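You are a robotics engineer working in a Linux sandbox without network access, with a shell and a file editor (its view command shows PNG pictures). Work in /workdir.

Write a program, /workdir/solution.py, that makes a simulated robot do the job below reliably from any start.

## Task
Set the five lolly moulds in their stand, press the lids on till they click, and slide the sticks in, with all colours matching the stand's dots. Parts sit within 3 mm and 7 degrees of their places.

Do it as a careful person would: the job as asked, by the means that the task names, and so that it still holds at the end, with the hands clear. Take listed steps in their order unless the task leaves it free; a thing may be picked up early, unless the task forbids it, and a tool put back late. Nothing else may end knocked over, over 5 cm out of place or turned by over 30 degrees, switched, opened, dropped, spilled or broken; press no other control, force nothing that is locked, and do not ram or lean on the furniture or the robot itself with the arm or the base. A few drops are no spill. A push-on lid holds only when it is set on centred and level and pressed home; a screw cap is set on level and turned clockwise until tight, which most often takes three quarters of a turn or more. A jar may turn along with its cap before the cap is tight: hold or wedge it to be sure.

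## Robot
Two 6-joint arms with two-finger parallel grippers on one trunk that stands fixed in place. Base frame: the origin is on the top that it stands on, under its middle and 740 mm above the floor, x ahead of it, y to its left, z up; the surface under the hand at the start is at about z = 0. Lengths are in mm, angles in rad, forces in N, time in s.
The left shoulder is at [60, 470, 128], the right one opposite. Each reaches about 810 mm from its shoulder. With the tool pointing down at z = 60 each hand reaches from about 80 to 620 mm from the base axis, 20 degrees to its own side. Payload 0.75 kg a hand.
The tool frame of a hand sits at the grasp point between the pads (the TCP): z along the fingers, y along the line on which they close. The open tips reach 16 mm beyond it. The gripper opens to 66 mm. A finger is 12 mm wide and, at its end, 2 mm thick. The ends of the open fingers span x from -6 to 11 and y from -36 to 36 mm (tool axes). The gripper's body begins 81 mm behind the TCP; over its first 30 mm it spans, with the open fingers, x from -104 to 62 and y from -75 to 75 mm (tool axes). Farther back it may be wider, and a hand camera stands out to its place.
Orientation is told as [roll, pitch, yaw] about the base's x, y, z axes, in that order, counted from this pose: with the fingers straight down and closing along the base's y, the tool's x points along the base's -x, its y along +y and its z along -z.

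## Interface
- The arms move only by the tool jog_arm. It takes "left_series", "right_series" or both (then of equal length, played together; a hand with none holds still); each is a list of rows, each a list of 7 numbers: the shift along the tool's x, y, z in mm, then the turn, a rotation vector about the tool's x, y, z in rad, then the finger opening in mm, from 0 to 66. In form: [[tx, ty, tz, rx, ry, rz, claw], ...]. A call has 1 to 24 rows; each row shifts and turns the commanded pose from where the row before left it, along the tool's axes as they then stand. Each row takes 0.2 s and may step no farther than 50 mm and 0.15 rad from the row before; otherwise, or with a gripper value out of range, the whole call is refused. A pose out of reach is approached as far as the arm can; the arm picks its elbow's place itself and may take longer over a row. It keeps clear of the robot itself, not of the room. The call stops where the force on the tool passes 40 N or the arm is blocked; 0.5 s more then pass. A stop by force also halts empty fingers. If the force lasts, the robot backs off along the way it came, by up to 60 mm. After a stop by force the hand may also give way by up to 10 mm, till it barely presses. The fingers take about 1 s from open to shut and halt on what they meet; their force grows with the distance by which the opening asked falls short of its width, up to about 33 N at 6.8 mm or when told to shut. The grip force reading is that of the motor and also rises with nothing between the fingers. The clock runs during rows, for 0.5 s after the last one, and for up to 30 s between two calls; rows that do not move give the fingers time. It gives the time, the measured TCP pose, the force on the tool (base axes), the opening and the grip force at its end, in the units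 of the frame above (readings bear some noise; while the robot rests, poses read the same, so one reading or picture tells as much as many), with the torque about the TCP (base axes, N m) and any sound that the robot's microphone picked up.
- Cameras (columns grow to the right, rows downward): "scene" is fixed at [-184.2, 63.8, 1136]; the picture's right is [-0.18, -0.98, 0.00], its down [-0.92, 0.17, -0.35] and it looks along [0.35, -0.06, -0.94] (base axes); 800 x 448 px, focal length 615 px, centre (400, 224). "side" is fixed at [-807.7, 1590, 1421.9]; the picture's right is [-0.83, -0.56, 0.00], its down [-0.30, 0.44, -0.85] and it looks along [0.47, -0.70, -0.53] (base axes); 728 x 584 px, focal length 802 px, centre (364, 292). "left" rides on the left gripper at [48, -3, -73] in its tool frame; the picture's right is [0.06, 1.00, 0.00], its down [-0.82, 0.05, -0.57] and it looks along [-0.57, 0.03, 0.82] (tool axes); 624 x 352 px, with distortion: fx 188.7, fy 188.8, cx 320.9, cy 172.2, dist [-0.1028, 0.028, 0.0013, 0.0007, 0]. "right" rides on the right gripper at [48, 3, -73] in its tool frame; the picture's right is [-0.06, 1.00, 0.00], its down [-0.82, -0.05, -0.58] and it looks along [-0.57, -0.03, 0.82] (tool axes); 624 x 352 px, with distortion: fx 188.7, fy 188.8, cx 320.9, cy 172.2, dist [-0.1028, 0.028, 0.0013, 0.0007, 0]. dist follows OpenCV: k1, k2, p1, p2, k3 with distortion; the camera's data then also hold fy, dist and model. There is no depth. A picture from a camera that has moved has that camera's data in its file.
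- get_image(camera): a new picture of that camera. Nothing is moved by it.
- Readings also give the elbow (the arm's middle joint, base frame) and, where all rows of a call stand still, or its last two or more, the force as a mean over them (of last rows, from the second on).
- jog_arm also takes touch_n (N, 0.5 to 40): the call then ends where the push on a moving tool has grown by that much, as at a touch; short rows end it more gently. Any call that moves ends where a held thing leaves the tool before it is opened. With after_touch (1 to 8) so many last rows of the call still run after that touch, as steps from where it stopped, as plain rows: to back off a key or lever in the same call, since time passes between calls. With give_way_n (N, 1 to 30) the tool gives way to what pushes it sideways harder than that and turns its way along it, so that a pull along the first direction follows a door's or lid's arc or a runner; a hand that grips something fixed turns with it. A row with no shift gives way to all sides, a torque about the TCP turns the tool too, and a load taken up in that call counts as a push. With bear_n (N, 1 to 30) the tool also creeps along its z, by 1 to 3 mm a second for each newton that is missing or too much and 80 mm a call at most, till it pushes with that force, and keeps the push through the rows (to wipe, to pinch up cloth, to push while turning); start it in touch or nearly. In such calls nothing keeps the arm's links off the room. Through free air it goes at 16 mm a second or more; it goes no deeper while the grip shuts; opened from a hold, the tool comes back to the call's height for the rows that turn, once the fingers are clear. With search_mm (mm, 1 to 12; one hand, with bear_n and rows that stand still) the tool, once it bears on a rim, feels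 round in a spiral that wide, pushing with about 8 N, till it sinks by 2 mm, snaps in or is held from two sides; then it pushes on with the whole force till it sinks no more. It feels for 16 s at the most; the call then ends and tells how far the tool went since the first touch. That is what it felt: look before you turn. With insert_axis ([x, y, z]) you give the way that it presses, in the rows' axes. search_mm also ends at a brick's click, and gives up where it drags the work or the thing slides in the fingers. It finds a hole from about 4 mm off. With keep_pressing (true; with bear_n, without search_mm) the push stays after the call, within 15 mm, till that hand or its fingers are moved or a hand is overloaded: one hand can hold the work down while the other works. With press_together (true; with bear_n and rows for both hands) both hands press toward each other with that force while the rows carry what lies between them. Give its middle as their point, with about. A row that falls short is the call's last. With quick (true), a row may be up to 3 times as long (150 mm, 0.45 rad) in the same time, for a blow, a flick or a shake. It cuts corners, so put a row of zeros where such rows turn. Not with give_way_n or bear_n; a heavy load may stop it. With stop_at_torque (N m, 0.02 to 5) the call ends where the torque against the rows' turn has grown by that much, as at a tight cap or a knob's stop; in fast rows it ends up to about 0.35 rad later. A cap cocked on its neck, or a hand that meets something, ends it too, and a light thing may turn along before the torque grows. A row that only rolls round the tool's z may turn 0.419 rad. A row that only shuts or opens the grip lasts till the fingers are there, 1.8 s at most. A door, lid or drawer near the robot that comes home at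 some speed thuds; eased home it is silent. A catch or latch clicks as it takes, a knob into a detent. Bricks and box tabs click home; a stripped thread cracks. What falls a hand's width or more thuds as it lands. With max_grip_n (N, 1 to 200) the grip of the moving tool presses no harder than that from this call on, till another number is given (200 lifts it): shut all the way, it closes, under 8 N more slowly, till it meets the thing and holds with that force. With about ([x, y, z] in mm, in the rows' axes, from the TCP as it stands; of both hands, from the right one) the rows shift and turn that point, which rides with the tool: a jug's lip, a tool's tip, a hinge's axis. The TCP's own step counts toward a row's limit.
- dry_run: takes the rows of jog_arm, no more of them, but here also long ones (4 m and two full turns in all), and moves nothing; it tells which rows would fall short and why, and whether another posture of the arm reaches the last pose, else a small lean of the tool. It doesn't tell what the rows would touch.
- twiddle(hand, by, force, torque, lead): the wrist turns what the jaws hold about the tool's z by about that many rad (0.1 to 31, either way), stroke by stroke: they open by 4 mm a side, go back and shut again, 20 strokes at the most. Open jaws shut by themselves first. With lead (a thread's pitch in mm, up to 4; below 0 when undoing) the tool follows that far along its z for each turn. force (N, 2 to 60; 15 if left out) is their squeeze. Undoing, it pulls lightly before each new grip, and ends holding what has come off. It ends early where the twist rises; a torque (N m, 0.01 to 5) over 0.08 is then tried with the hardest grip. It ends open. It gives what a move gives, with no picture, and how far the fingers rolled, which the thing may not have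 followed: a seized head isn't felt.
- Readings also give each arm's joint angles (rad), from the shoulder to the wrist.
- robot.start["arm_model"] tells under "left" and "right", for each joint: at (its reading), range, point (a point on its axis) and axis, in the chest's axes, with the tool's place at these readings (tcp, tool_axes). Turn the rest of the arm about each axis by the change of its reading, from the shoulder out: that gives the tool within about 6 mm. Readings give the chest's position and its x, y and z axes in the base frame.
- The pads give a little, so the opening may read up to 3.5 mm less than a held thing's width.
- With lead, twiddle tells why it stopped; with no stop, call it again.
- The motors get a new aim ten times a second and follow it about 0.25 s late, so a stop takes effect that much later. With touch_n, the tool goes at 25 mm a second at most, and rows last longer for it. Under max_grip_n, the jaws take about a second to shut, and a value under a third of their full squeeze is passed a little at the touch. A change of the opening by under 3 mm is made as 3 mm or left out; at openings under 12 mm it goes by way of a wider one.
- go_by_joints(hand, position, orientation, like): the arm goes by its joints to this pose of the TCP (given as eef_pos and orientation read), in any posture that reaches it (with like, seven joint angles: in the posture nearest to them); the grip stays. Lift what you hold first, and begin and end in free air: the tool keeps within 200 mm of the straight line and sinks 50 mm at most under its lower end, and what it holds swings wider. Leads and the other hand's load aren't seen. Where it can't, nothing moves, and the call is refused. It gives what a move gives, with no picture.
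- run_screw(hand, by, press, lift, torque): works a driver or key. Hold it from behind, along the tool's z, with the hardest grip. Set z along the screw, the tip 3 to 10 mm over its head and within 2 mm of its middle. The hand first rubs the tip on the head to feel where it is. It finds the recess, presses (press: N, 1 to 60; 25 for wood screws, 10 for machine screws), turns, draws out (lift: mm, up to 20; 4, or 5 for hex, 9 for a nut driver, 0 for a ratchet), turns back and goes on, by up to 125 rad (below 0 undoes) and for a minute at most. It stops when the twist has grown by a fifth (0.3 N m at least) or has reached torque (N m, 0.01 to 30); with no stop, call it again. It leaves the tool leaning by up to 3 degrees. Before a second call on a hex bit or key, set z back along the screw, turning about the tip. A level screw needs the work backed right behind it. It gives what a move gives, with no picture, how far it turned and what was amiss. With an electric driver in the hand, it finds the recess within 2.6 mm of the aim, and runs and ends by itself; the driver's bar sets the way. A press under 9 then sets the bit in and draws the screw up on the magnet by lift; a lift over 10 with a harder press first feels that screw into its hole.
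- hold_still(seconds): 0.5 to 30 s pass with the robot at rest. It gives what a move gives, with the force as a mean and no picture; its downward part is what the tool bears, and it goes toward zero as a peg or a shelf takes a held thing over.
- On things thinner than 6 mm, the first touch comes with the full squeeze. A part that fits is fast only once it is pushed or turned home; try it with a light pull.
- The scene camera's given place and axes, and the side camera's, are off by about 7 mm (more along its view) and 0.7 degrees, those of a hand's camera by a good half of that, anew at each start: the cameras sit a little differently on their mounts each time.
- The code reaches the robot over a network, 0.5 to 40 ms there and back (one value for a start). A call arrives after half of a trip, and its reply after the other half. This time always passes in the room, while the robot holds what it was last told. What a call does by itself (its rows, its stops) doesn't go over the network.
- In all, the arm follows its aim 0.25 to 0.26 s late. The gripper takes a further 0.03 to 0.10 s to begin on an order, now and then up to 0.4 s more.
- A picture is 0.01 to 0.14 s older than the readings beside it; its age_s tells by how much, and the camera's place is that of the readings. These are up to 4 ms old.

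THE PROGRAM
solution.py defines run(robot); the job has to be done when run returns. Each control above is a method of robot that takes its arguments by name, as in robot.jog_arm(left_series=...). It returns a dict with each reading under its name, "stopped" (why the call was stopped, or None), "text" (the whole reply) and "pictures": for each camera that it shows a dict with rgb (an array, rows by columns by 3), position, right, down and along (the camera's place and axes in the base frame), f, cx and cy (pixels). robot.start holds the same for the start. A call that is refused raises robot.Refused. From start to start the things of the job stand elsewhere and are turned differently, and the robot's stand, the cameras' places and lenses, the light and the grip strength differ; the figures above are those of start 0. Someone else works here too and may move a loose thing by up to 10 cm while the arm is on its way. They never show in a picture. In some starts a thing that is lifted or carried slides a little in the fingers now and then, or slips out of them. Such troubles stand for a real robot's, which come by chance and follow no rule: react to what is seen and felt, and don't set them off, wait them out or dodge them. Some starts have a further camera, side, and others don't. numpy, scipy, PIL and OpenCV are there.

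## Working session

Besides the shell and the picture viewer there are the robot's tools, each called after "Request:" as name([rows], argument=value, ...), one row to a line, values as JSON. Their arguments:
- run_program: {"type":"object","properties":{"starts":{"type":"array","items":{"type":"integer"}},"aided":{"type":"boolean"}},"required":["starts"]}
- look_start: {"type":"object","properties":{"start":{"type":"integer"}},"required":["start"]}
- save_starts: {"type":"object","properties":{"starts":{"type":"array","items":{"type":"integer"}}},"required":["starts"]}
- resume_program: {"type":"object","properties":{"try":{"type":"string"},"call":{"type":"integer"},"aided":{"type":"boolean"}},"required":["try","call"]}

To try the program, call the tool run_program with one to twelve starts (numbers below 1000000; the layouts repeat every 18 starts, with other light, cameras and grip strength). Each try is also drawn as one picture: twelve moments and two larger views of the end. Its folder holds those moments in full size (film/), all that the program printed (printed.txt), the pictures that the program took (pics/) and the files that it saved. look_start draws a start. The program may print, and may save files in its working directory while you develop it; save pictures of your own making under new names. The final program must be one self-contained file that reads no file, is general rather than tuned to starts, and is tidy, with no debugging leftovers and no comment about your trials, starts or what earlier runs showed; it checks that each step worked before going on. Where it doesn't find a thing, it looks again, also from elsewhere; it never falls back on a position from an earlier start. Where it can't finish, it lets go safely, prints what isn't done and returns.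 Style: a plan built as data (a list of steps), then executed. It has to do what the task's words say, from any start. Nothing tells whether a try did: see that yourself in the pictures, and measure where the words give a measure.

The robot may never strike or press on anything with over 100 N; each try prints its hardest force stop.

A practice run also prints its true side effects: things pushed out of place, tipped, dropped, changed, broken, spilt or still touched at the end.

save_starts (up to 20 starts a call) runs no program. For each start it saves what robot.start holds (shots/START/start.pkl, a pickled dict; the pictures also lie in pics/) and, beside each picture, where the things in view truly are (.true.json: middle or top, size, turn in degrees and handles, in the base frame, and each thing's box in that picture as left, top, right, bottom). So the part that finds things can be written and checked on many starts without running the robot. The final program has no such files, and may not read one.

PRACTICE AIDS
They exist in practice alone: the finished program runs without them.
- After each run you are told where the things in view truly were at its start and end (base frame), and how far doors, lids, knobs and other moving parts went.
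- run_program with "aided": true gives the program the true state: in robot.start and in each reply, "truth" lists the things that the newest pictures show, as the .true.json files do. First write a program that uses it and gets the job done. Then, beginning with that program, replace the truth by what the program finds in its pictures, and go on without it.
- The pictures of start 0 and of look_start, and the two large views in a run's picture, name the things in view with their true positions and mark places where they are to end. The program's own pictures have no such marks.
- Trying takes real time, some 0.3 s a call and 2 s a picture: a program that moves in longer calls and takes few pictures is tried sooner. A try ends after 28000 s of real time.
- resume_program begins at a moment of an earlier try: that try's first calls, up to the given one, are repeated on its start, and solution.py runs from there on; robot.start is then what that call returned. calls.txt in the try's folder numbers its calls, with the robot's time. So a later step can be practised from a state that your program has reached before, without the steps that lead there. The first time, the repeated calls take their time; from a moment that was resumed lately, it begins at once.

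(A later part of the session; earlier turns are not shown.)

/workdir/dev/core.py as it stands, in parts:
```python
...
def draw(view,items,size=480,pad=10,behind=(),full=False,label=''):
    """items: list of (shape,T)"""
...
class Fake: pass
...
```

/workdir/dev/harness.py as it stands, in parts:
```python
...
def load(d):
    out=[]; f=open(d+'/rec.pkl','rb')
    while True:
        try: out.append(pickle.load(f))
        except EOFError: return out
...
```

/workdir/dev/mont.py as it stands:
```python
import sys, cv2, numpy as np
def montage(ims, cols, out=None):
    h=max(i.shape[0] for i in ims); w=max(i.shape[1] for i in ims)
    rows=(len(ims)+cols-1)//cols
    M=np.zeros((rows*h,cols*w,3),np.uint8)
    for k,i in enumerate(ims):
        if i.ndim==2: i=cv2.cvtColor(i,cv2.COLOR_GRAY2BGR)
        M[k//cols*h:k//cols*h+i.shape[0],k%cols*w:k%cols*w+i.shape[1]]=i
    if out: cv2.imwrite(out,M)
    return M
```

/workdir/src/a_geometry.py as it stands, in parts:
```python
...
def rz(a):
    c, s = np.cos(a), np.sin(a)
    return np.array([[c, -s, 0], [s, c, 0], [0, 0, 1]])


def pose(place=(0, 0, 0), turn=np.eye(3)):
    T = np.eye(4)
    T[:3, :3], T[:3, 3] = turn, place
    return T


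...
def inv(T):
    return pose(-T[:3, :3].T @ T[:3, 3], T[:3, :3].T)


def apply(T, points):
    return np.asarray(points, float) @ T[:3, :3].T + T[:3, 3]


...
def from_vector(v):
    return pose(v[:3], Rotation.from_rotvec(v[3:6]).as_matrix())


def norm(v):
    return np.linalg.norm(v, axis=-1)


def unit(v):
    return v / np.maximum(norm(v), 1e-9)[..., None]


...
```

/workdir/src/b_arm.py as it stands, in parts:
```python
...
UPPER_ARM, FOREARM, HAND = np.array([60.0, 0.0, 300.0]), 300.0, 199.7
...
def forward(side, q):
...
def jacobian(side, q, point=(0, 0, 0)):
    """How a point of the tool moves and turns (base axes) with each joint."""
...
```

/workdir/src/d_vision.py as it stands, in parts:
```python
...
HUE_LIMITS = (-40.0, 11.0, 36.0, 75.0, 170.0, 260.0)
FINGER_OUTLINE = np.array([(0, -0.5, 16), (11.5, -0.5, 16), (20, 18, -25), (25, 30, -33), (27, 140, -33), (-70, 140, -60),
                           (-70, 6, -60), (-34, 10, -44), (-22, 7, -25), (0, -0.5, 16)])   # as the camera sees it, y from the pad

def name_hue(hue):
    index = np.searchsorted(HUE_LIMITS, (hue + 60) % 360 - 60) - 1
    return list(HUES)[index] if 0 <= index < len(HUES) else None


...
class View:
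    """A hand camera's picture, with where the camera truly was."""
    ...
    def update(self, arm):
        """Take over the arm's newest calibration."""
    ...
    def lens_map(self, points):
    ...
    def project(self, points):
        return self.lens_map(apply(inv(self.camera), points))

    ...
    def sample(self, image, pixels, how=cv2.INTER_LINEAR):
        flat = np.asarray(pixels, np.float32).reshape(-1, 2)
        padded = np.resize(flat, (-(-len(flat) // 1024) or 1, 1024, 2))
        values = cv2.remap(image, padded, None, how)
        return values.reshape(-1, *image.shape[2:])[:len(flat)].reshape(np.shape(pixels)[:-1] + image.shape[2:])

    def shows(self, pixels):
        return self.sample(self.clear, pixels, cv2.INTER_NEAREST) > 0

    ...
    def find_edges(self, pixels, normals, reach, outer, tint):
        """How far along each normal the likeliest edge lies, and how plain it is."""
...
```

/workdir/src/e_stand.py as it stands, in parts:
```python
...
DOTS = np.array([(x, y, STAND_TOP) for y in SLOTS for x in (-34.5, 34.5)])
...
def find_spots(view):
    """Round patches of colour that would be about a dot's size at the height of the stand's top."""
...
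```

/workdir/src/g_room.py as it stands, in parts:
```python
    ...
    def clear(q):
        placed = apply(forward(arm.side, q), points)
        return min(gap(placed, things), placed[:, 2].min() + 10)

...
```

Request:
run_program(starts=[0,1,3,4,5,6,7,8,9])

```text
start 0: the program ran to its end; ended at 89 s after 63 calls; force stops 0; side effects: none; picture: runs/007_start0/film.png
truly, at the start (base frame, mm): lolly mould middle [106.0, -95.0, 12.0], turned 76.0 degrees; lolly stick middle [373.0, -506.0, 58.0], turned -78.0 degrees; lolly mould middle [195.0, -32.0, 12.0], turned 108.0 degrees; lolly stick middle [352.0, -407.0, 58.0], turned -78.0 degrees; lolly mould middle [321.0, 4.0, 12.0], turned 96.0 degrees; lolly stick middle [380.0, -540.0, 58.0], turned -78.0 degrees; lolly mould middle [156.0, 126.0, 12.0], turned 69.0 degrees; lolly stick middle [366.0, -473.0, 58.0], turned -78.0 degrees; lolly mould middle [421.0, 129.0, 12.0], turned 109.0 degrees; lolly stick middle [359.0, -440.0, 58.0], turned -78.0 degrees; mould lid middle [201.0, -474.0, 9.0], turned -90.0 degrees; mould lid middle [198.0, -352.0, 9.0], turned 31.0 degrees; mould lid middle [404.0, -147.0, 9.0], turned -155.0 degrees; mould lid middle [159.0, -200.0, 9.0], turned 34.0 degrees; mould lid middle [80.0, -284.0, 9.0], turned 68.0 degrees; ice block middle [420.0, 560.0, 44.0], turned -90.0 degrees
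truly, at the end (base frame, mm): lolly mould middle [106.0, -95.0, 12.0], turned 76.0 degrees; lolly stick middle [373.0, -506.0, 58.0], turned -78.0 degrees; lolly mould middle [195.0, -32.0, 12.0], turned 108.0 degrees; lolly stick middle [352.0, -407.0, 58.0], turned -78.0 degrees; lolly mould middle [321.0, 4.0, 12.0], turned 96.0 degrees; lolly stick middle [380.0, -540.0, 58.0], turned -78.0 degrees; lolly mould middle [156.0, 126.0, 12.0], turned 69.0 degrees; lolly stick middle [366.0, -473.0, 58.0], turned -78.0 degrees; lolly mould middle [421.0, 129.0, 12.0], turned 109.0 degrees; lolly stick middle [359.0, -440.0, 58.0], turned -78.0 degrees; mould lid middle [201.0, -474.0, 9.0], turned -90.0 degrees; mould lid middle [198.0, -352.0, 9.0], turned 31.0 degrees; mould lid middle [404.0, -147.0, 9.0], turned -155.0 degrees; mould lid middle [159.0, -200.0, 9.0], turned 34.0 degrees; mould lid middle [80.0, -284.0, 9.0], turned 68.0 degrees; stick holder middle [366.0, -473.0, 32.0], turned -78.0 degrees
['red', 'orange', 'yellow', 'green', 'blue'] [ 299.886 -221.081] -0.01620372391415443 [10, 10, 8, 9, 7, 10, 7, 10, 7, 9, 8, 9, 8, 6] 14
[-0.006 -0.002  0.01  -0.037  0.035 -0.021] [ 2.493  0.768 -1.911 -0.002 -0.003 -0.   ] [ 0.001 -0.005 -0.012  0.002 -0.    -0.001]
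[ 0.008  0.002 -0.003  0.025 -0.024  0.039] [ 2.43   2.678 -7.817 -0.007 -0.003 -0.001] [ 0.002 -0.015  0.003  0.005 -0.008 -0.002]

start 1: the program ran to its end; ended at 89 s after 63 calls; force stops 0; side effects: none; picture: runs/007_start1/film.png
truly, at the start (base frame, mm): lolly mould middle [113.0, -11.0, 12.0], turned 102.0 degrees; lolly stick middle [442.0, -525.0, 58.0], turned -92.0 degrees; lolly mould middle [301.0, -6.0, 12.0], turned 97.0 degrees; lolly stick middle [445.0, -423.0, 58.0], turned -92.0 degrees; lolly mould middle [416.0, 24.0, 12.0], turned 110.0 degrees; lolly stick middle [441.0, -559.0, 58.0], turned -92.0 degrees; lolly mould middle [242.0, 122.0, 12.0], turned 54.0 degrees; lolly stick middle [443.0, -491.0, 58.0], turned -92.0 degrees; lolly mould middle [356.0, 138.0, 12.0], turned 116.0 degrees; lolly stick middle [444.0, -457.0, 58.0], turned -92.0 degrees; mould lid middle [184.0, -184.0, 9.0], turned -67.0 degrees; mould lid middle [411.0, -301.0, 9.0], turned 139.0 degrees; mould lid middle [428.0, -150.0, 9.0], turned -109.0 degrees; mould lid middle [363.0, -496.0, 9.0], turned 137.0 degrees; mould lid middle [262.0, -496.0, 9.0], turned 142.0 degrees; ice block middle [420.0, 560.0, 44.0], turned -90.0 degrees
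truly, at the end (base frame, mm): lolly mould middle [113.0, -11.0, 12.0], turned 102.0 degrees; lolly stick middle [442.0, -525.0, 58.0], turned -92.0 degrees; lolly mould middle [301.0, -6.0, 12.0], turned 97.0 degrees; lolly stick middle [445.0, -423.0, 58.0], turned -92.0 degrees; lolly mould middle [416.0, 24.0, 12.0], turned 110.0 degrees; lolly stick middle [441.0, -559.0, 58.0], turned -92.0 degrees; lolly mould middle [242.0, 122.0, 12.0], turned 54.0 degrees; lolly stick middle [443.0, -491.0, 58.0], turned -92.0 degrees; lolly mould middle [356.0, 138.0, 12.0], turned 116.0 degrees; lolly stick middle [444.0, -457.0, 58.0], turned -92.0 degrees; mould lid middle [184.0, -184.0, 9.0], turned -67.0 degrees; mould lid middle [411.0, -301.0, 9.0], turned 139.0 degrees; mould lid middle [428.0, -150.0, 9.0], turned -109.0 degrees; mould lid middle [363.0, -496.0, 9.0], turned 137.0 degrees; mould lid middle [262.0, -496.0, 9.0], turned 142.0 degrees; stick holder middle [443.0, -491.0, 32.0], turned -92.0 degrees
['red', 'orange', 'yellow', 'green', 'blue'] [ 299.876 -215.116] 0.0031253266341714336 [10, 9, 8, 8, 8, 10, 7, 10, 4, 9, 4, 8, 8] 14
[ 0.    -0.     0.002  0.004  0.015 -0.022] [-0.333 -0.598  2.733 -0.004  0.001 -0.   ] [ 0.001 -0.002 -0.014  0.001 -0.005  0.002]
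[-0.014  0.004 -0.     0.02   0.045 -0.002] [ 2.725  1.001 -2.825 -0.01   0.001  0.   ] [ 0.001 -0.016  0.003  0.001 -0.013 -0.002]

start 3: the program ran to its end; ended at 88 s after 63 calls; force stops 0; side effects: none; picture: runs/007_start3/film.png
truly, at the start (base frame, mm): lolly mould middle [173.0, -82.0, 12.0], turned 125.0 degrees; lolly stick middle [390.0, -456.0, 58.0], turned -92.0 degrees; lolly mould middle [295.0, 46.0, 12.0], turned 110.0 degrees; lolly stick middle [393.0, -354.0, 58.0], turned -92.0 degrees; lolly mould middle [418.0, -30.0, 12.0], turned 77.0 degrees; lolly stick middle [389.0, -490.0, 58.0], turned -92.0 degrees; lolly mould middle [199.0, 115.0, 12.0], turned 74.0 degrees; lolly stick middle [391.0, -422.0, 58.0], turned -92.0 degrees; lolly mould middle [412.0, 113.0, 12.0], turned 122.0 degrees; lolly stick middle [392.0, -388.0, 58.0], turned -92.0 degrees; mould lid middle [555.0, -455.0, 9.0], turned 39.0 degrees; mould lid middle [406.0, -276.0, 9.0], turned 82.0 degrees; mould lid middle [274.0, -435.0, 9.0], turned 93.0 degrees; mould lid middle [237.0, -502.0, 9.0], turned 15.0 degrees; mould lid middle [72.0, -220.0, 9.0], turned 26.0 degrees; short divider middle [385.0, 375.0, 35.0], turned -90.0 degrees
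truly, at the end (base frame, mm): lolly mould middle [173.0, -82.0, 12.0], turned 125.0 degrees; lolly stick middle [390.0, -456.0, 58.0], turned -92.0 degrees; lolly mould middle [295.0, 46.0, 12.0], turned 110.0 degrees; lolly stick middle [393.0, -354.0, 58.0], turned -92.0 degrees; lolly mould middle [418.0, -30.0, 12.0], turned 77.0 degrees; lolly stick middle [389.0, -490.0, 58.0], turned -92.0 degrees; lolly mould middle [199.0, 115.0, 12.0], turned 74.0 degrees; lolly stick middle [391.0, -422.0, 58.0], turned -92.0 degrees; lolly mould middle [412.0, 113.0, 12.0], turned 122.0 degrees; lolly stick middle [392.0, -388.0, 58.0], turned -92.0 degrees; mould lid middle [555.0, -455.0, 9.0], turned 39.0 degrees; mould lid middle [406.0, -276.0, 9.0], turned 82.0 degrees; mould lid middle [274.0, -435.0, 9.0], turned 93.0 degrees; mould lid middle [237.0, -502.0, 9.0], turned 15.0 degrees; mould lid middle [72.0, -220.0, 9.0], turned 26.0 degrees; stick holder middle [391.0, -422.0, 32.0], turned -92.0 degrees
['red', 'orange', 'yellow', 'green', 'blue'] [ 304.104 -162.272] 0.014261818378435936 [10, 10, 7, 7, 8, 8, 7, 8, 6, 7, 5, 6, 6] 14
[ 0.029  0.005 -0.007 -0.041 -0.016 -0.029] [ 0.177  1.275 -3.515  0.    -0.005 -0.   ] [-0.007 -0.003 -0.013  0.004 -0.001 -0.006]
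[-0.009  0.001  0.009 -0.011  0.036 -0.001] [ 0.127  3.453  0.937 -0.004  0.002  0.   ] [-0.003 -0.014  0.001  0.004 -0.005 -0.004]

start 4: the program ran to its end; ended at 89 s after 63 calls; force stops 0; side effects: none; picture: runs/007_start4/film.png
truly, at the start (base frame, mm): lolly mould middle [183.0, -15.0, 12.0], turned 80.0 degrees; lolly stick middle [455.0, -494.0, 58.0], turned -75.0 degrees; lolly mould middle [282.0, -12.0, 12.0], turned 95.0 degrees; lolly stick middle [428.0, -396.0, 58.0], turned -75.0 degrees; lolly mould middle [479.0, -124.0, 12.0], turned 104.0 degrees; lolly stick middle [463.0, -527.0, 58.0], turned -75.0 degrees; lolly mould middle [274.0, 151.0, 12.0], turned 66.0 degrees; lolly stick middle [446.0, -461.0, 58.0], turned -75.0 degrees; lolly mould middle [491.0, 136.0, 12.0], turned 102.0 degrees; lolly stick middle [437.0, -429.0, 58.0], turned -75.0 degrees; mould lid middle [471.0, -329.0, 9.0], turned 160.0 degrees; mould lid middle [204.0, -502.0, 9.0], turned -166.0 degrees; mould lid middle [210.0, -373.0, 9.0], turned 124.0 degrees; mould lid middle [298.0, -459.0, 9.0], turned -124.0 degrees; mould lid middle [235.0, -259.0, 9.0], turned 127.0 degrees; bottle crate middle [330.0, 560.0, 33.0], turned -90.0 degrees
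truly, at the end (base frame, mm): lolly mould middle [183.0, -15.0, 12.0], turned 80.0 degrees; lolly stick middle [455.0, -494.0, 58.0], turned -75.0 degrees; lolly mould middle [282.0, -12.0, 12.0], turned 95.0 degrees; lolly stick middle [428.0, -396.0, 58.0], turned -75.0 degrees; lolly mould middle [479.0, -124.0, 12.0], turned 104.0 degrees; lolly stick middle [463.0, -527.0, 58.0], turned -75.0 degrees; lolly mould middle [274.0, 151.0, 12.0], turned 66.0 degrees; lolly stick middle [446.0, -461.0, 58.0], turned -75.0 degrees; lolly mould middle [491.0, 136.0, 12.0], turned 102.0 degrees; lolly stick middle [437.0, -429.0, 58.0], turned -75.0 degrees; mould lid middle [471.0, -329.0, 9.0], turned 160.0 degrees; mould lid middle [204.0, -502.0, 9.0], turned -166.0 degrees; mould lid middle [210.0, -373.0, 9.0], turned 124.0 degrees; mould lid middle [298.0, -459.0, 9.0], turned -124.0 degrees; mould lid middle [235.0, -259.0, 9.0], turned 127.0 degrees; stick holder middle [446.0, -461.0, 32.0], turned -75.0 degrees
['red', 'orange', 'yellow', 'green', 'blue'] [ 356.061 -213.993] 0.00017637632936724963 [10, 7, 8, 7, 7, 9, 6, 8, 5, 9, 8, 8, 7, 4] 14
[-0.037  0.    -0.005  0.086  0.009  0.084] [-6.989  1.276  1.565  0.001 -0.005  0.001] [-0.001 -0.006 -0.014 -0.001 -0.002 -0.004]
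[ 0.001  0.011 -0.005 -0.015  0.011 -0.043] [-3.749 -3.096  1.649 -0.002  0.013  0.001] [-0.007 -0.015 -0.001  0.004 -0.009 -0.007]

start 5: the program ran to its end; ended at 88 s after 63 calls; force stops 0; side effects: none; picture: runs/007_start5/film.png
truly, at the start (base frame, mm): lolly mould middle [160.0, -56.0, 12.0], turned 119.0 degrees; lolly stick middle [419.0, -526.0, 58.0], turned -82.0 degrees; lolly mould middle [305.0, -12.0, 12.0], turned 77.0 degrees; lolly stick middle [405.0, -425.0, 58.0], turned -82.0 degrees; lolly mould middle [392.0, -14.0, 12.0], turned 104.0 degrees; lolly stick middle [424.0, -560.0, 58.0], turned -82.0 degrees; lolly mould middle [173.0, 118.0, 12.0], turned 83.0 degrees; lolly stick middle [414.0, -492.0, 58.0], turned -82.0 degrees; lolly mould middle [292.0, 137.0, 12.0], turned 81.0 degrees; lolly stick middle [410.0, -459.0, 58.0], turned -82.0 degrees; mould lid middle [544.0, -445.0, 9.0], turned 66.0 degrees; mould lid middle [254.0, -426.0, 9.0], turned 166.0 degrees; mould lid middle [225.0, -497.0, 9.0], turned -88.0 degrees; mould lid middle [213.0, -171.0, 9.0], turned -163.0 degrees; mould lid middle [332.0, -561.0, 9.0], turned -33.0 degrees; ice block middle [470.0, 560.0, 44.0], turned -90.0 degrees
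truly, at the end (base frame, mm): lolly mould middle [160.0, -56.0, 12.0], turned 119.0 degrees; lolly stick middle [419.0, -526.0, 58.0], turned -82.0 degrees; lolly mould middle [305.0, -12.0, 12.0], turned 77.0 degrees; lolly stick middle [405.0, -425.0, 58.0], turned -82.0 degrees; lolly mould middle [392.0, -14.0, 12.0], turned 104.0 degrees; lolly stick middle [424.0, -560.0, 58.0], turned -82.0 degrees; lolly mould middle [173.0, 118.0, 12.0], turned 83.0 degrees; lolly stick middle [414.0, -492.0, 58.0], turned -82.0 degrees; lolly mould middle [292.0, 137.0, 12.0], turned 81.0 degrees; lolly stick middle [410.0, -459.0, 58.0], turned -82.0 degrees; mould lid middle [544.0, -445.0, 9.0], turned 66.0 degrees; mould lid middle [254.0, -426.0, 9.0], turned 166.0 degrees; mould lid middle [225.0, -497.0, 9.0], turned -88.0 degrees; mould lid middle [213.0, -171.0, 9.0], turned -163.0 degrees; mould lid middle [332.0, -561.0, 9.0], turned -33.0 degrees; stick holder middle [414.0, -492.0, 32.0], turned -82.0 degrees
['red', 'orange', 'yellow', 'green', 'blue'] [ 360.42  -216.354] 0.0002110552556254165 [10, 8, 8, 9, 8, 10, 6, 9, 8, 10, 8, 10, 7, 6] 14
[-0.007  0.005 -0.009 -0.004 -0.004  0.003] [ 1.556  4.594  3.034  0.    -0.     0.   ] [-0.007 -0.007 -0.008  0.002 -0.    -0.008]
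[-0.003  0.004 -0.009  0.017 -0.024  0.   ] [ 7.073 -2.578 -4.258  0.006 -0.001  0.   ] [ 0.003 -0.007 -0.007  0.001 -0.001 -0.001]

start 6: the program ran to its end; ended at 89 s after 63 calls; force stops 0; side effects: none; picture: runs/007_start6/film.png
truly, at the start (base frame, mm): lolly mould middle [174.0, -25.0, 12.0], turned 72.0 degrees; lolly stick middle [496.0, -496.0, 58.0], turned -91.0 degrees; lolly mould middle [348.0, -17.0, 12.0], turned 82.0 degrees; lolly stick middle [498.0, -394.0, 58.0], turned -91.0 degrees; lolly mould middle [458.0, -19.0, 12.0], turned 75.0 degrees; lolly stick middle [495.0, -530.0, 58.0], turned -91.0 degrees; lolly mould middle [277.0, 39.0, 12.0], turned 83.0 degrees; lolly stick middle [497.0, -462.0, 58.0], turned -91.0 degrees; lolly mould middle [308.0, 150.0, 12.0], turned 54.0 degrees; lolly stick middle [497.0, -428.0, 58.0], turned -91.0 degrees; mould lid middle [245.0, -405.0, 9.0], turned -138.0 degrees; mould lid middle [348.0, -480.0, 9.0], turned -155.0 degrees; mould lid middle [232.0, -263.0, 9.0], turned -129.0 degrees; mould lid middle [477.0, -178.0, 9.0], turned -171.0 degrees; mould lid middle [476.0, -284.0, 9.0], turned 140.0 degrees; ice block middle [470.0, 560.0, 44.0], turned -90.0 degrees
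truly, at the end (base frame, mm): lolly mould middle [174.0, -25.0, 12.0], turned 72.0 degrees; lolly stick middle [496.0, -496.0, 58.0], turned -91.0 degrees; lolly mould middle [348.0, -17.0, 12.0], turned 82.0 degrees; lolly stick middle [498.0, -394.0, 58.0], turned -91.0 degrees; lolly mould middle [458.0, -19.0, 12.0], turned 75.0 degrees; lolly stick middle [495.0, -530.0, 58.0], turned -91.0 degrees; lolly mould middle [277.0, 39.0, 12.0], turned 83.0 degrees; lolly stick middle [497.0, -462.0, 58.0], turned -91.0 degrees; lolly mould middle [308.0, 150.0, 12.0], turned 54.0 degrees; lolly stick middle [497.0, -428.0, 58.0], turned -91.0 degrees; mould lid middle [245.0, -405.0, 9.0], turned -138.0 degrees; mould lid middle [348.0, -480.0, 9.0], turned -155.0 degrees; mould lid middle [232.0, -263.0, 9.0], turned -129.0 degrees; mould lid middle [477.0, -178.0, 9.0], turned -171.0 degrees; mould lid middle [476.0, -284.0, 9.0], turned 140.0 degrees; lolly stand middle [355.0, -215.0, 42.0], turned -90.0 degrees
['red', 'orange', 'yellow', 'green', 'blue'] [ 354.368 -221.44 ] -0.00995514328395441 [10, 10, 8, 8, 8, 10, 8, 9, 9, 10, 7, 9, 7, 6] 14
[ 0.018  0.003  0.    -0.082  0.011 -0.027] [ 1.627  3.253 -6.514  0.004  0.001 -0.   ] [ 0.003 -0.009 -0.007 -0.002 -0.001  0.003]
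[-0.013 -0.004  0.003  0.055 -0.011  0.004] [ 2.894  0.372 -3.278  0.008  0.008 -0.   ] [ 0.002 -0.013 -0.007 -0.01  -0.     0.003]

start 7: the program ran to its end; ended at 89 s after 63 calls; force stops 0; side effects: none; picture: runs/007_start7/film.png
truly, at the start (base frame, mm): lolly mould middle [117.0, -40.0, 12.0], turned 107.0 degrees; lolly stick middle [388.0, -435.0, 58.0], turned -94.0 degrees; lolly mould middle [295.0, 44.0, 12.0], turned 94.0 degrees; lolly stick middle [396.0, -333.0, 58.0], turned -94.0 degrees; lolly mould middle [421.0, 42.0, 12.0], turned 60.0 degrees; lolly stick middle [385.0, -469.0, 58.0], turned -94.0 degrees; lolly mould middle [218.0, 85.0, 12.0], turned 79.0 degrees; lolly stick middle [390.0, -401.0, 58.0], turned -94.0 degrees; lolly mould middle [287.0, 197.0, 12.0], turned 76.0 degrees; lolly stick middle [393.0, -367.0, 58.0], turned -94.0 degrees; mould lid middle [112.0, -314.0, 9.0], turned -19.0 degrees; mould lid middle [190.0, -354.0, 9.0], turned 69.0 degrees; mould lid middle [150.0, -157.0, 9.0], turned 81.0 degrees; mould lid middle [420.0, -93.0, 9.0], turned -94.0 degrees; mould lid middle [516.0, -446.0, 9.0], turned -137.0 degrees; short divider middle [385.0, 375.0, 35.0], turned -90.0 degrees
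truly, at the end (base frame, mm): lolly mould middle [117.0, -40.0, 12.0], turned 107.0 degrees; lolly stick middle [388.0, -435.0, 58.0], turned -94.0 degrees; lolly mould middle [295.0, 44.0, 12.0], turned 94.0 degrees; lolly stick middle [396.0, -333.0, 58.0], turned -94.0 degrees; lolly mould middle [421.0, 42.0, 12.0], turned 60.0 degrees; lolly stick middle [385.0, -469.0, 58.0], turned -94.0 degrees; lolly mould middle [218.0, 85.0, 12.0], turned 79.0 degrees; lolly stick middle [390.0, -401.0, 58.0], turned -94.0 degrees; lolly mould middle [287.0, 197.0, 12.0], turned 76.0 degrees; lolly stick middle [393.0, -367.0, 58.0], turned -94.0 degrees; mould lid middle [112.0, -314.0, 9.0], turned -19.0 degrees; mould lid middle [190.0, -354.0, 9.0], turned 69.0 degrees; mould lid middle [150.0, -157.0, 9.0], turned 81.0 degrees; mould lid middle [420.0, -93.0, 9.0], turned -94.0 degrees; mould lid middle [516.0, -446.0, 9.0], turned -137.0 degrees; stick holder middle [390.0, -401.0, 32.0], turned -94.0 degrees
['red', 'orange', 'yellow', 'green', 'blue'] [ 300.602 -164.957] -0.004469601084081384 [10, 10, 8, 9, 8, 10, 7, 10, 6, 10, 6, 8, 7, 4] 14
[-0.009 -0.002  0.004  0.019  0.017 -0.037] [ 2.897 -0.631 -0.841  0.006  0.01  -0.   ] [-0.006 -0.01  -0.007  0.005 -0.007 -0.001]
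[ 0.017  0.006  0.004 -0.041  0.004  0.017] [-0.92   3.565  6.709  0.003  0.008 -0.   ] [-0.006 -0.012  0.001  0.004 -0.004 -0.003]

start 8: the program ran to its end; ended at 88 s after 63 calls; force stops 0; side effects: none; picture: runs/007_start8/film.png
truly, at the start (base frame, mm): lolly mould middle [204.0, -99.0, 12.0], turned 76.0 degrees; lolly stick middle [450.0, -522.0, 58.0], turned -79.0 degrees; lolly mould middle [331.0, -19.0, 12.0], turned 95.0 degrees; lolly stick middle [430.0, -422.0, 58.0], turned -79.0 degrees; lolly mould middle [417.0, -6.0, 12.0], turned 86.0 degrees; lolly stick middle [456.0, -555.0, 58.0], turned -79.0 degrees; lolly mould middle [190.0, 74.0, 12.0], turned 113.0 degrees; lolly stick middle [443.0, -488.0, 58.0], turned -79.0 degrees; lolly mould middle [519.0, 124.0, 12.0], turned 119.0 degrees; lolly stick middle [437.0, -455.0, 58.0], turned -79.0 degrees; mould lid middle [313.0, -459.0, 9.0], turned -132.0 degrees; mould lid middle [241.0, -335.0, 9.0], turned -129.0 degrees; mould lid middle [223.0, -493.0, 9.0], turned -174.0 degrees; mould lid middle [244.0, -249.0, 9.0], turned 53.0 degrees; mould lid middle [151.0, -341.0, 9.0], turned -67.0 degrees; ice block middle [470.0, 560.0, 44.0], turned -90.0 degrees
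truly, at the end (base frame, mm): lolly mould middle [204.0, -99.0, 12.0], turned 76.0 degrees; lolly stick middle [450.0, -522.0, 58.0], turned -79.0 degrees; lolly mould middle [331.0, -19.0, 12.0], turned 95.0 degrees; lolly stick middle [430.0, -422.0, 58.0], turned -79.0 degrees; lolly mould middle [417.0, -6.0, 12.0], turned 86.0 degrees; lolly stick middle [456.0, -555.0, 58.0], turned -79.0 degrees; lolly mould middle [190.0, 74.0, 12.0], turned 113.0 degrees; lolly stick middle [443.0, -488.0, 58.0], turned -79.0 degrees; lolly mould middle [519.0, 124.0, 12.0], turned 119.0 degrees; lolly stick middle [437.0, -455.0, 58.0], turned -79.0 degrees; mould lid middle [313.0, -459.0, 9.0], turned -132.0 degrees; mould lid middle [241.0, -335.0, 9.0], turned -129.0 degrees; mould lid middle [223.0, -493.0, 9.0], turned -174.0 degrees; mould lid middle [244.0, -249.0, 9.0], turned 53.0 degrees; mould lid middle [151.0, -341.0, 9.0], turned -67.0 degrees; stick holder middle [443.0, -488.0, 32.0], turned -79.0 degrees
['red', 'orange', 'yellow', 'green', 'blue'] [ 355.175 -210.177] 0.00794504636935768 [10, 8, 8, 9, 8, 10, 8, 9, 5, 8, 5, 5, 4, 4] 14
[-0.003 -0.    -0.001  0.031 -0.007 -0.003] [ 2.583 -0.746 -2.549  0.005 -0.002 -0.   ] [-0.002 -0.005 -0.01   0.001  0.    -0.003]
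[ 0.003  0.009 -0.007 -0.04   0.049 -0.095] [-7.394  2.555  9.112  0.006  0.     0.001] [-0.001 -0.006 -0.009  0.004 -0.008 -0.007]

start 9: the program ran to its end; ended at 87 s after 63 calls; force stops 0; side effects: none; picture: runs/007_start9/film.png
truly, at the start (base frame, mm): lolly mould middle [137.0, 10.0, 12.0], turned 56.0 degrees; lolly stick middle [337.0, -442.0, 58.0], turned -108.0 degrees; lolly mould middle [313.0, 52.0, 12.0], turned 87.0 degrees; lolly stick middle [369.0, -345.0, 58.0], turned -108.0 degrees; lolly mould middle [410.0, 41.0, 12.0], turned 101.0 degrees; lolly stick middle [326.0, -474.0, 58.0], turned -108.0 degrees; lolly mould middle [301.0, 194.0, 12.0], turned 84.0 degrees; lolly stick middle [348.0, -409.0, 58.0], turned -108.0 degrees; lolly mould middle [413.0, 161.0, 12.0], turned 54.0 degrees; lolly stick middle [359.0, -377.0, 58.0], turned -108.0 degrees; mould lid middle [204.0, -277.0, 9.0], turned -103.0 degrees; mould lid middle [253.0, -508.0, 9.0], turned -47.0 degrees; mould lid middle [156.0, -205.0, 9.0], turned 23.0 degrees; mould lid middle [547.0, -408.0, 9.0], turned 127.0 degrees; mould lid middle [230.0, -416.0, 9.0], turned -60.0 degrees; stick holder middle [348.0, -409.0, 32.0], turned -108.0 degrees
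truly, at the end (base frame, mm): lolly mould middle [137.0, 10.0, 12.0], turned 56.0 degrees; lolly stick middle [337.0, -442.0, 58.0], turned -108.0 degrees; lolly mould middle [313.0, 52.0, 12.0], turned 87.0 degrees; lolly stick middle [369.0, -345.0, 58.0], turned -108.0 degrees; lolly mould middle [410.0, 41.0, 12.0], turned 101.0 degrees; lolly stick middle [326.0, -474.0, 58.0], turned -108.0 degrees; lolly mould middle [301.0, 194.0, 12.0], turned 84.0 degrees; lolly stick middle [348.0, -409.0, 58.0], turned -108.0 degrees; lolly mould middle [413.0, 161.0, 12.0], turned 54.0 degrees; lolly stick middle [359.0, -377.0, 58.0], turned -108.0 degrees; mould lid middle [204.0, -277.0, 9.0], turned -103.0 degrees; mould lid middle [253.0, -508.0, 9.0], turned -47.0 degrees; mould lid middle [156.0, -205.0, 9.0], turned 23.0 degrees; mould lid middle [547.0, -408.0, 9.0], turned 127.0 degrees; mould lid middle [230.0, -416.0, 9.0], turned -60.0 degrees; stick holder middle [348.0, -409.0, 32.0], turned -108.0 degrees
['red', 'orange', 'yellow', 'green', 'blue'] [ 353.142 -162.461] 0.005486136105963962 [10, 9, 8, 8, 8, 10, 6, 10, 7, 10, 6, 9, 9, 5] 14
[-0.006  0.005 -0.007  0.026  0.012  0.025] [-2.035 -0.125  1.627  0.004 -0.002  0.   ] [-0.003 -0.015  0.002  0.004 -0.003 -0.005]
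[-0.001  0.003 -0.003 -0.009  0.025  0.039] [-3.313 -1.937  1.362 -0.003 -0.009 -0.001] [-0.008 -0.011  0.001  0.002 -0.007 -0.006]
```

```bash
cd /workdir && cat >> dev/core.py <<'E'
def survey(d):
    D=pickle.load(open(d+'/survey.pkl','rb')); arms={}
    for side,x in D['arms'].items():
        a=arms[side]=Fake(); a.__dict__.update(x); a.side=side; a.load=None
    V=[]
    for f in D['views']:
        a=arms[f['side']]; a.read=f['read']; a.width=f['width']; V.append(View(dict(f['pic'],rgb=cv2.imdecode(f['pic']['rgb'],1)),a))
    D['V']=V; D['arm']=arms; D['start']=int(d.split('start')[-1]); return D
def surveys(): return sorted([os.path.dirname(f) for f in glob.glob('/workdir/runs/*/survey.pkl')],key=lambda d:int(d.split('start')[-1]))
def truth(k):
    T={}
    for f in glob.glob(f'/workdir/shots/{k%18}/pics/*.true.json'):
        for t in __import__('json').load(open(f))['things']: T[(t['name'],tuple(t['centre']))]=t
    return list(T.values())
E
cat > dev/t4.py <<'E'
exec(open('/workdir/dev/core.py').read())
out=[]
for d in surveys():
    D=survey(d); S=[]
    for v in D['V'][:D['ncal']]:
        sp=find_spots(v); u=v.project(apply(D['stand'],DOTS)); pairs={}
        for s in sp:
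            k=norm(u-s.pixel).argmin()
            if norm(u[k]-s.pixel)<2.5: pairs[k]=s
        if pairs:
            v.raw=v.rgb=v.hue=v.value=v.strength=v.clear=None
            S.append((v.__dict__,{k:tuple(s) for k,s in pairs.items()}))
    out.append((D['start'],D['stand'],D['arms'],S))
pickle.dump(out,open('dev/sight.pkl','wb'))
E
python3 dev/t4.py
cat > dev/t5.py <<'E'
exec(open('/workdir/dev/core.py').read())
def grav(side,q):
    # torque shapes about the joints 1,2,3,4 for point masses at elbow, wrist and hand
    Jh=jacobian(side,q,(0,0,-120))[2]; Jw=jacobian(side,q,(0,0,-HAND))[2]
    return -(Jh+1.0*Jw)/np.array([1,700,500,100,100,100])
for start,stand,arms,S in pickle.load(open('dev/sight.pkl','rb')):
    SS=[]
    for dct,pairs in S:
        v=View.__new__(View); v.__dict__.update(dct); v.g=grav(v.side,v.read); SS.append((v,list(pairs),np.array([p[0] for p in pairs.values()])))
    res=[]
    for gs in (1e-6,.02):
        per=np.r_[np.full(6,.05),np.full(3,4.),np.full(3,.006),np.full(6,gs)]; sc=np.r_[200,200,.5,per,per]
        def f(z):
            x=z*sc; P=stand@pose((*x[:2],0),rz(x[2])); A=dict(zip(('right','left'),x[3:].reshape(2,-1))); r=[]
            M={s:from_vector(A[s][6:12])@arms[s]['given_mount'] for s in A}
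            for v,k,u in SS:
                a=A[v.side]; r.append((v.lens_map(apply(inv(forward(v.side,v.read+a[:6]+a[12:]*v.g)@M[v.side])@P,DOTS[k]))-u).ravel())
            return np.r_[np.concatenate(r),.2*z]
        z=np.r_[0,0,0,arms['right']['offsets'],np.zeros(12),arms['left']['offsets'],np.zeros(12)]/sc
        r=least_squares(f,z,loss='soft_l1',f_scale=.3); x=r.x*sc; n=sum(2*len(k) for v,k,u in SS if v.side=='right')
        print(start,'%.3f %.3f'%(np.sqrt(np.mean(r.fun[:n]**2)),np.sqrt(np.mean(r.fun[n:-39]**2))),(stand[:2,3]+x[:2]).round(1),x[9:12].round(1),x[27:30].round(1),x[16:20],x[34:38])
E
python3 dev/t5.py
```

```text
0 0.195 0.100 [ 299.9 -221.1] [ 2.5  0.8 -1.9] [ 2.4  2.7 -7.8] [ 0. -0.  0. -0.] [-0.  0. -0.  0.]
0 0.166 0.079 [ 298.3 -223.1] [ 2.5  0.8 -2.5] [ 2.4  2.6 -6.8] [ 0.    -0.03   0.007  0.002] [0.002 0.006 0.002 0.012]
1 0.162 0.150 [ 299.7 -214.9] [-0.3 -0.6  2.7] [ 3.1  0.9 -2.9] [ 0. -0.  0. -0.] [-0.  0. -0.  0.]
1 0.146 0.111 [ 300.  -216.5] [-0.5 -0.3  1.6] [ 3.1  0.8 -1.7] [ 0.003  0.002 -0.001 -0.005] [0.004 0.012 0.002 0.022]
2 0.208 0.422 [ 307.8 -165.9] [ 4.5  0.7 -4.4] [  7.    2.4 -12.2] [ 0. -0. -0. -0.] [ 0.  0.  0. -0.]
2 0.144 0.391 [ 303.1 -162.3] [ 3.9  1.  -5.3] [ 7.4  2.2 -9.8] [ 0.011  0.01  -0.002 -0.   ] [ 0.005 -0.005  0.019 -0.012]
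3 0.168 0.242 [ 304.2 -162.4] [ 0.1  1.3 -3.5] [0.3 3.1 1.3] [-0. -0.  0. -0.] [-0. -0. -0.  0.]
3 0.157 0.208 [ 305.4 -164.4] [ 0.4  1.3 -3.4] [0.1 3.1 3. ] [ 0.    -0.004  0.003 -0.   ] [-0.001 -0.001  0.002  0.022]
4 0.199 0.329 [ 356.3 -214.4] [-7.   1.4  1.6] [-3.8 -3.3  2.4] [ 0.  0. -0.  0.] [ 0.  0.  0. -0.]
4 0.189 0.322 [ 355.1 -213.5] [-7.3  1.4  1.5] [-3.4 -3.1  2.6] [0.009 0.011 0.001 0.002] [0.008 0.014 0.004 0.007]
5 0.181 0.100 [ 360.4 -216.3] [1.5 4.6 3. ] [ 7.  -2.4 -4.3] [-0.  0.  0.  0.] [ 0. -0.  0. -0.]
5 0.166 0.095 [ 359.4 -216.7] [1.6 4.4 4.7] [ 7.1 -2.5 -3.6] [0.004 0.    0.009 0.008] [ 0.001 -0.005  0.003  0.001]
6 0.218 0.181 [ 354.3 -221.4] [ 1.6  3.2 -6.5] [ 2.9  0.3 -3.3] [-0. -0.  0.  0.] [ 0.  0.  0. -0.]
6 0.194 0.147 [ 354.6 -221.7] [ 1.9  3.2 -6.1] [ 3.1  0.3 -0.7] [-0.01  -0.025  0.002  0.002] [0.005 0.008 0.01  0.014]
7 0.137 0.327 [ 300.4 -164.7] [ 2.9 -0.6 -0.8] [-0.9  3.7  6.4] [-0. -0.  0.  0.] [ 0.  0.  0. -0.]
7 0.124 0.312 [ 299.1 -165.1] [ 2.9 -0.8 -0. ] [-0.8  3.7  8.3] [-0.    -0.017  0.006  0.006] [ 0.003 -0.004  0.008  0.01 ]
8 0.121 0.191 [ 355.4 -210.5] [ 2.6 -0.7 -2.6] [-7.3  2.4  9.3] [ 0. -0.  0.  0.] [-0.  0. -0.  0.]
8 0.120 0.155 [ 354.9 -212.2] [ 2.5 -0.7 -2.6] [-7.3  2.3  9.3] [ 0.006 -0.007  0.005  0.004] [ 0.004  0.04  -0.002  0.011]
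9 0.135 0.106 [ 353.1 -162.4] [-2.  -0.1  1.7] [-3.3 -1.9  1.3] [-0.  0.  0.  0.] [-0. -0.  0.  0.]
9 0.132 0.086 [ 354.4 -162.9] [-1.9 -0.1  1.9] [-3.5 -2.   3.1] [-0.003  0.004 -0.001 -0.001] [-0.002 -0.007  0.004  0.006]
```

```bash
cd /workdir && cat > dev/t6.py <<'E'
exec(open('/workdir/dev/core.py').read())
V=[];MM=[]
for d in surveys():
    D=survey(d)
    for side in('right','left'):
        vs=[v for v in D['V'] if v.side==side]; v=vs[0]; v.raw=np.median([w.raw for w in vs],0).astype(np.uint8); v.update(D['arm'][side]); v.clear[:]=1; V.append(v); MM.append(D['arm'][side].mount)
def poly(x):
    P=np.array([(x[5],x[3],-25),(x[0],x[2],x[7]),(x[1],x[2],x[7]),(x[6],x[4],-25)],float)+[0,33,0]
    pts=[];tan=[]
    for (a,b),n in zip(zip(P,P[1:]),(14,6,14)):
        t=np.linspace(.15,.85,n)[:,None] if n==6 else np.linspace(.06,.94,n)[:,None]; pts.append(a+t*(b-a)); tan.append(np.tile(unit(b-a),(n,1)))
    pts=np.concatenate(pts);tan=np.concatenate(tan)
    return np.r_[pts,pts*[1,-1,1]],np.r_[tan,-tan*[1,-1,1]]
N=len(V)
def proj(i,m,P): return V[i].lens_map(apply(inv(from_vector(m)@MM[i]),P))
sc=np.array([[.5,.5,1,.002,.002,.006],[.7,.7,2,.004,.004,.006]]*(N//2))
x0=np.array([9,-1,0,16,6.,20,-22,16]); x=x0.copy(); M=np.zeros((N,6))
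for reach in (9,6,4,3,2,1.5):
    P,Tn=poly(x); obs=[]
    for i,(v,m) in enumerate(zip(V,M)):
        u=proj(i,m,P); n=unit((proj(i,m,P+.1*Tn)-u)[:,::-1]*[1,-1]); n*=np.sign(-n[5,1])
        dark=np.clip((130-v.value)/80,0,1).astype(np.float32)
        g,pl=v.find_edges(u,n,reach,np.ones(len(u),bool),dark); obs.append((u+g[:,None]*n,n,pl))
    def res(z):
        P,_=poly(z[:8]); m=z[8:].reshape(N,6)
        return np.r_[np.concatenate([((proj(i,m[i]*sc[i],P)-o[0])*o[1]).sum(1)*o[2] for i,o in enumerate(obs)]),.5*m.ravel(),(z[:8]-x0)*[.01,.01,.05,.01,.01,.01,.01,.2]]
    r=least_squares(res,np.r_[x,(M/sc).ravel()],loss='soft_l1',f_scale=reach/3,max_nfev=12); x=r.x[:8]; M=r.x[8:].reshape(N,6)*sc
    print(reach,x,np.median(abs(r.fun[:N*68])))
print(M[::2].mean(0),M[1::2].mean(0),M[::2].std(0),M[1::2].std(0),sep='\n')
E
python3 dev/t6.py
```

```text
9 [  8.912  -1.513   0.368  19.136   3.534  17.394 -14.4    16.901] 0.0901193578144273
6 [  9.304  -1.015   0.027  18.114   3.215  17.519 -14.074  15.982] 0.08735154330316755
4 [  9.366  -0.941  -0.016  17.955   3.191  17.563 -14.025  15.861] 0.0847578269282408
3 [  9.393  -0.903  -0.038  17.944   3.188  17.573 -14.011  15.816] 0.08533085093346279
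2 [  9.426  -0.87   -0.058  18.021   3.163  17.561 -13.964  15.768] 0.0828985366501783
1.5 [  9.449  -0.841  -0.072  17.916   3.093  17.601 -13.825  15.745] 0.08518094250363364
[-0.095 -0.176 -0.177  0.     0.     0.002]
[ 0.268  0.061  0.92  -0.001 -0.001 -0.004]
[0.499 0.709 0.465 0.    0.001 0.004]
[0.663 0.737 0.892 0.001 0.001 0.004]
```

```bash
cd /workdir && python3 - <<'E'
p='/workdir/src/d_vision.py'; s=open(p).read()
a=s.index('FINGER_OUTLINE = '); b=s.index('def name_hue')
s=s[:a]+'''FINGER_OUTLINE = np.array([(-1, 0, 16), (9.5, 0, 16), (17.6, 18, -25), (23, 30, -33), (25, 140, -33), (-70, 140, -60),
                           (-70, 4, -60), (-21, 4.5, -48), (-14, 3, -25), (-1, 0, 16)])   # as the camera sees it, y from the pad


'''+s[b:]
open(p,'w').write(s)
E
cat > dev/t7.py <<'E'
exec(open('/workdir/dev/core.py').read())
ims=[]
g=np.mgrid[620:40:-1.5,300:-260:-1.5]; P=np.stack([g[0],g[1],0*g[0]+22],-1)
for d in surveys():
    D=survey(d); acc=0; W=1e-6
    for v in D['V'][-6:]:
        u=v.project(P); w=v.shows(u)*(unit(v.eye-P)[...,2]**20); acc=acc+v.sample(v.rgb,u)*w[...,None]; W=W+w
    ims.append(np.clip(acc/W[...,None],0,255).astype(np.uint8)[:,:,::-1].copy())
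montage(ims,5,'v/a.png')
ims=[draw(v,[],size=282,full=True) for v in D['V'][D['ncal']:]]
montage(ims,4,'v/b.png')
E
python3 dev/t7.py
```

```text
(no output)
```

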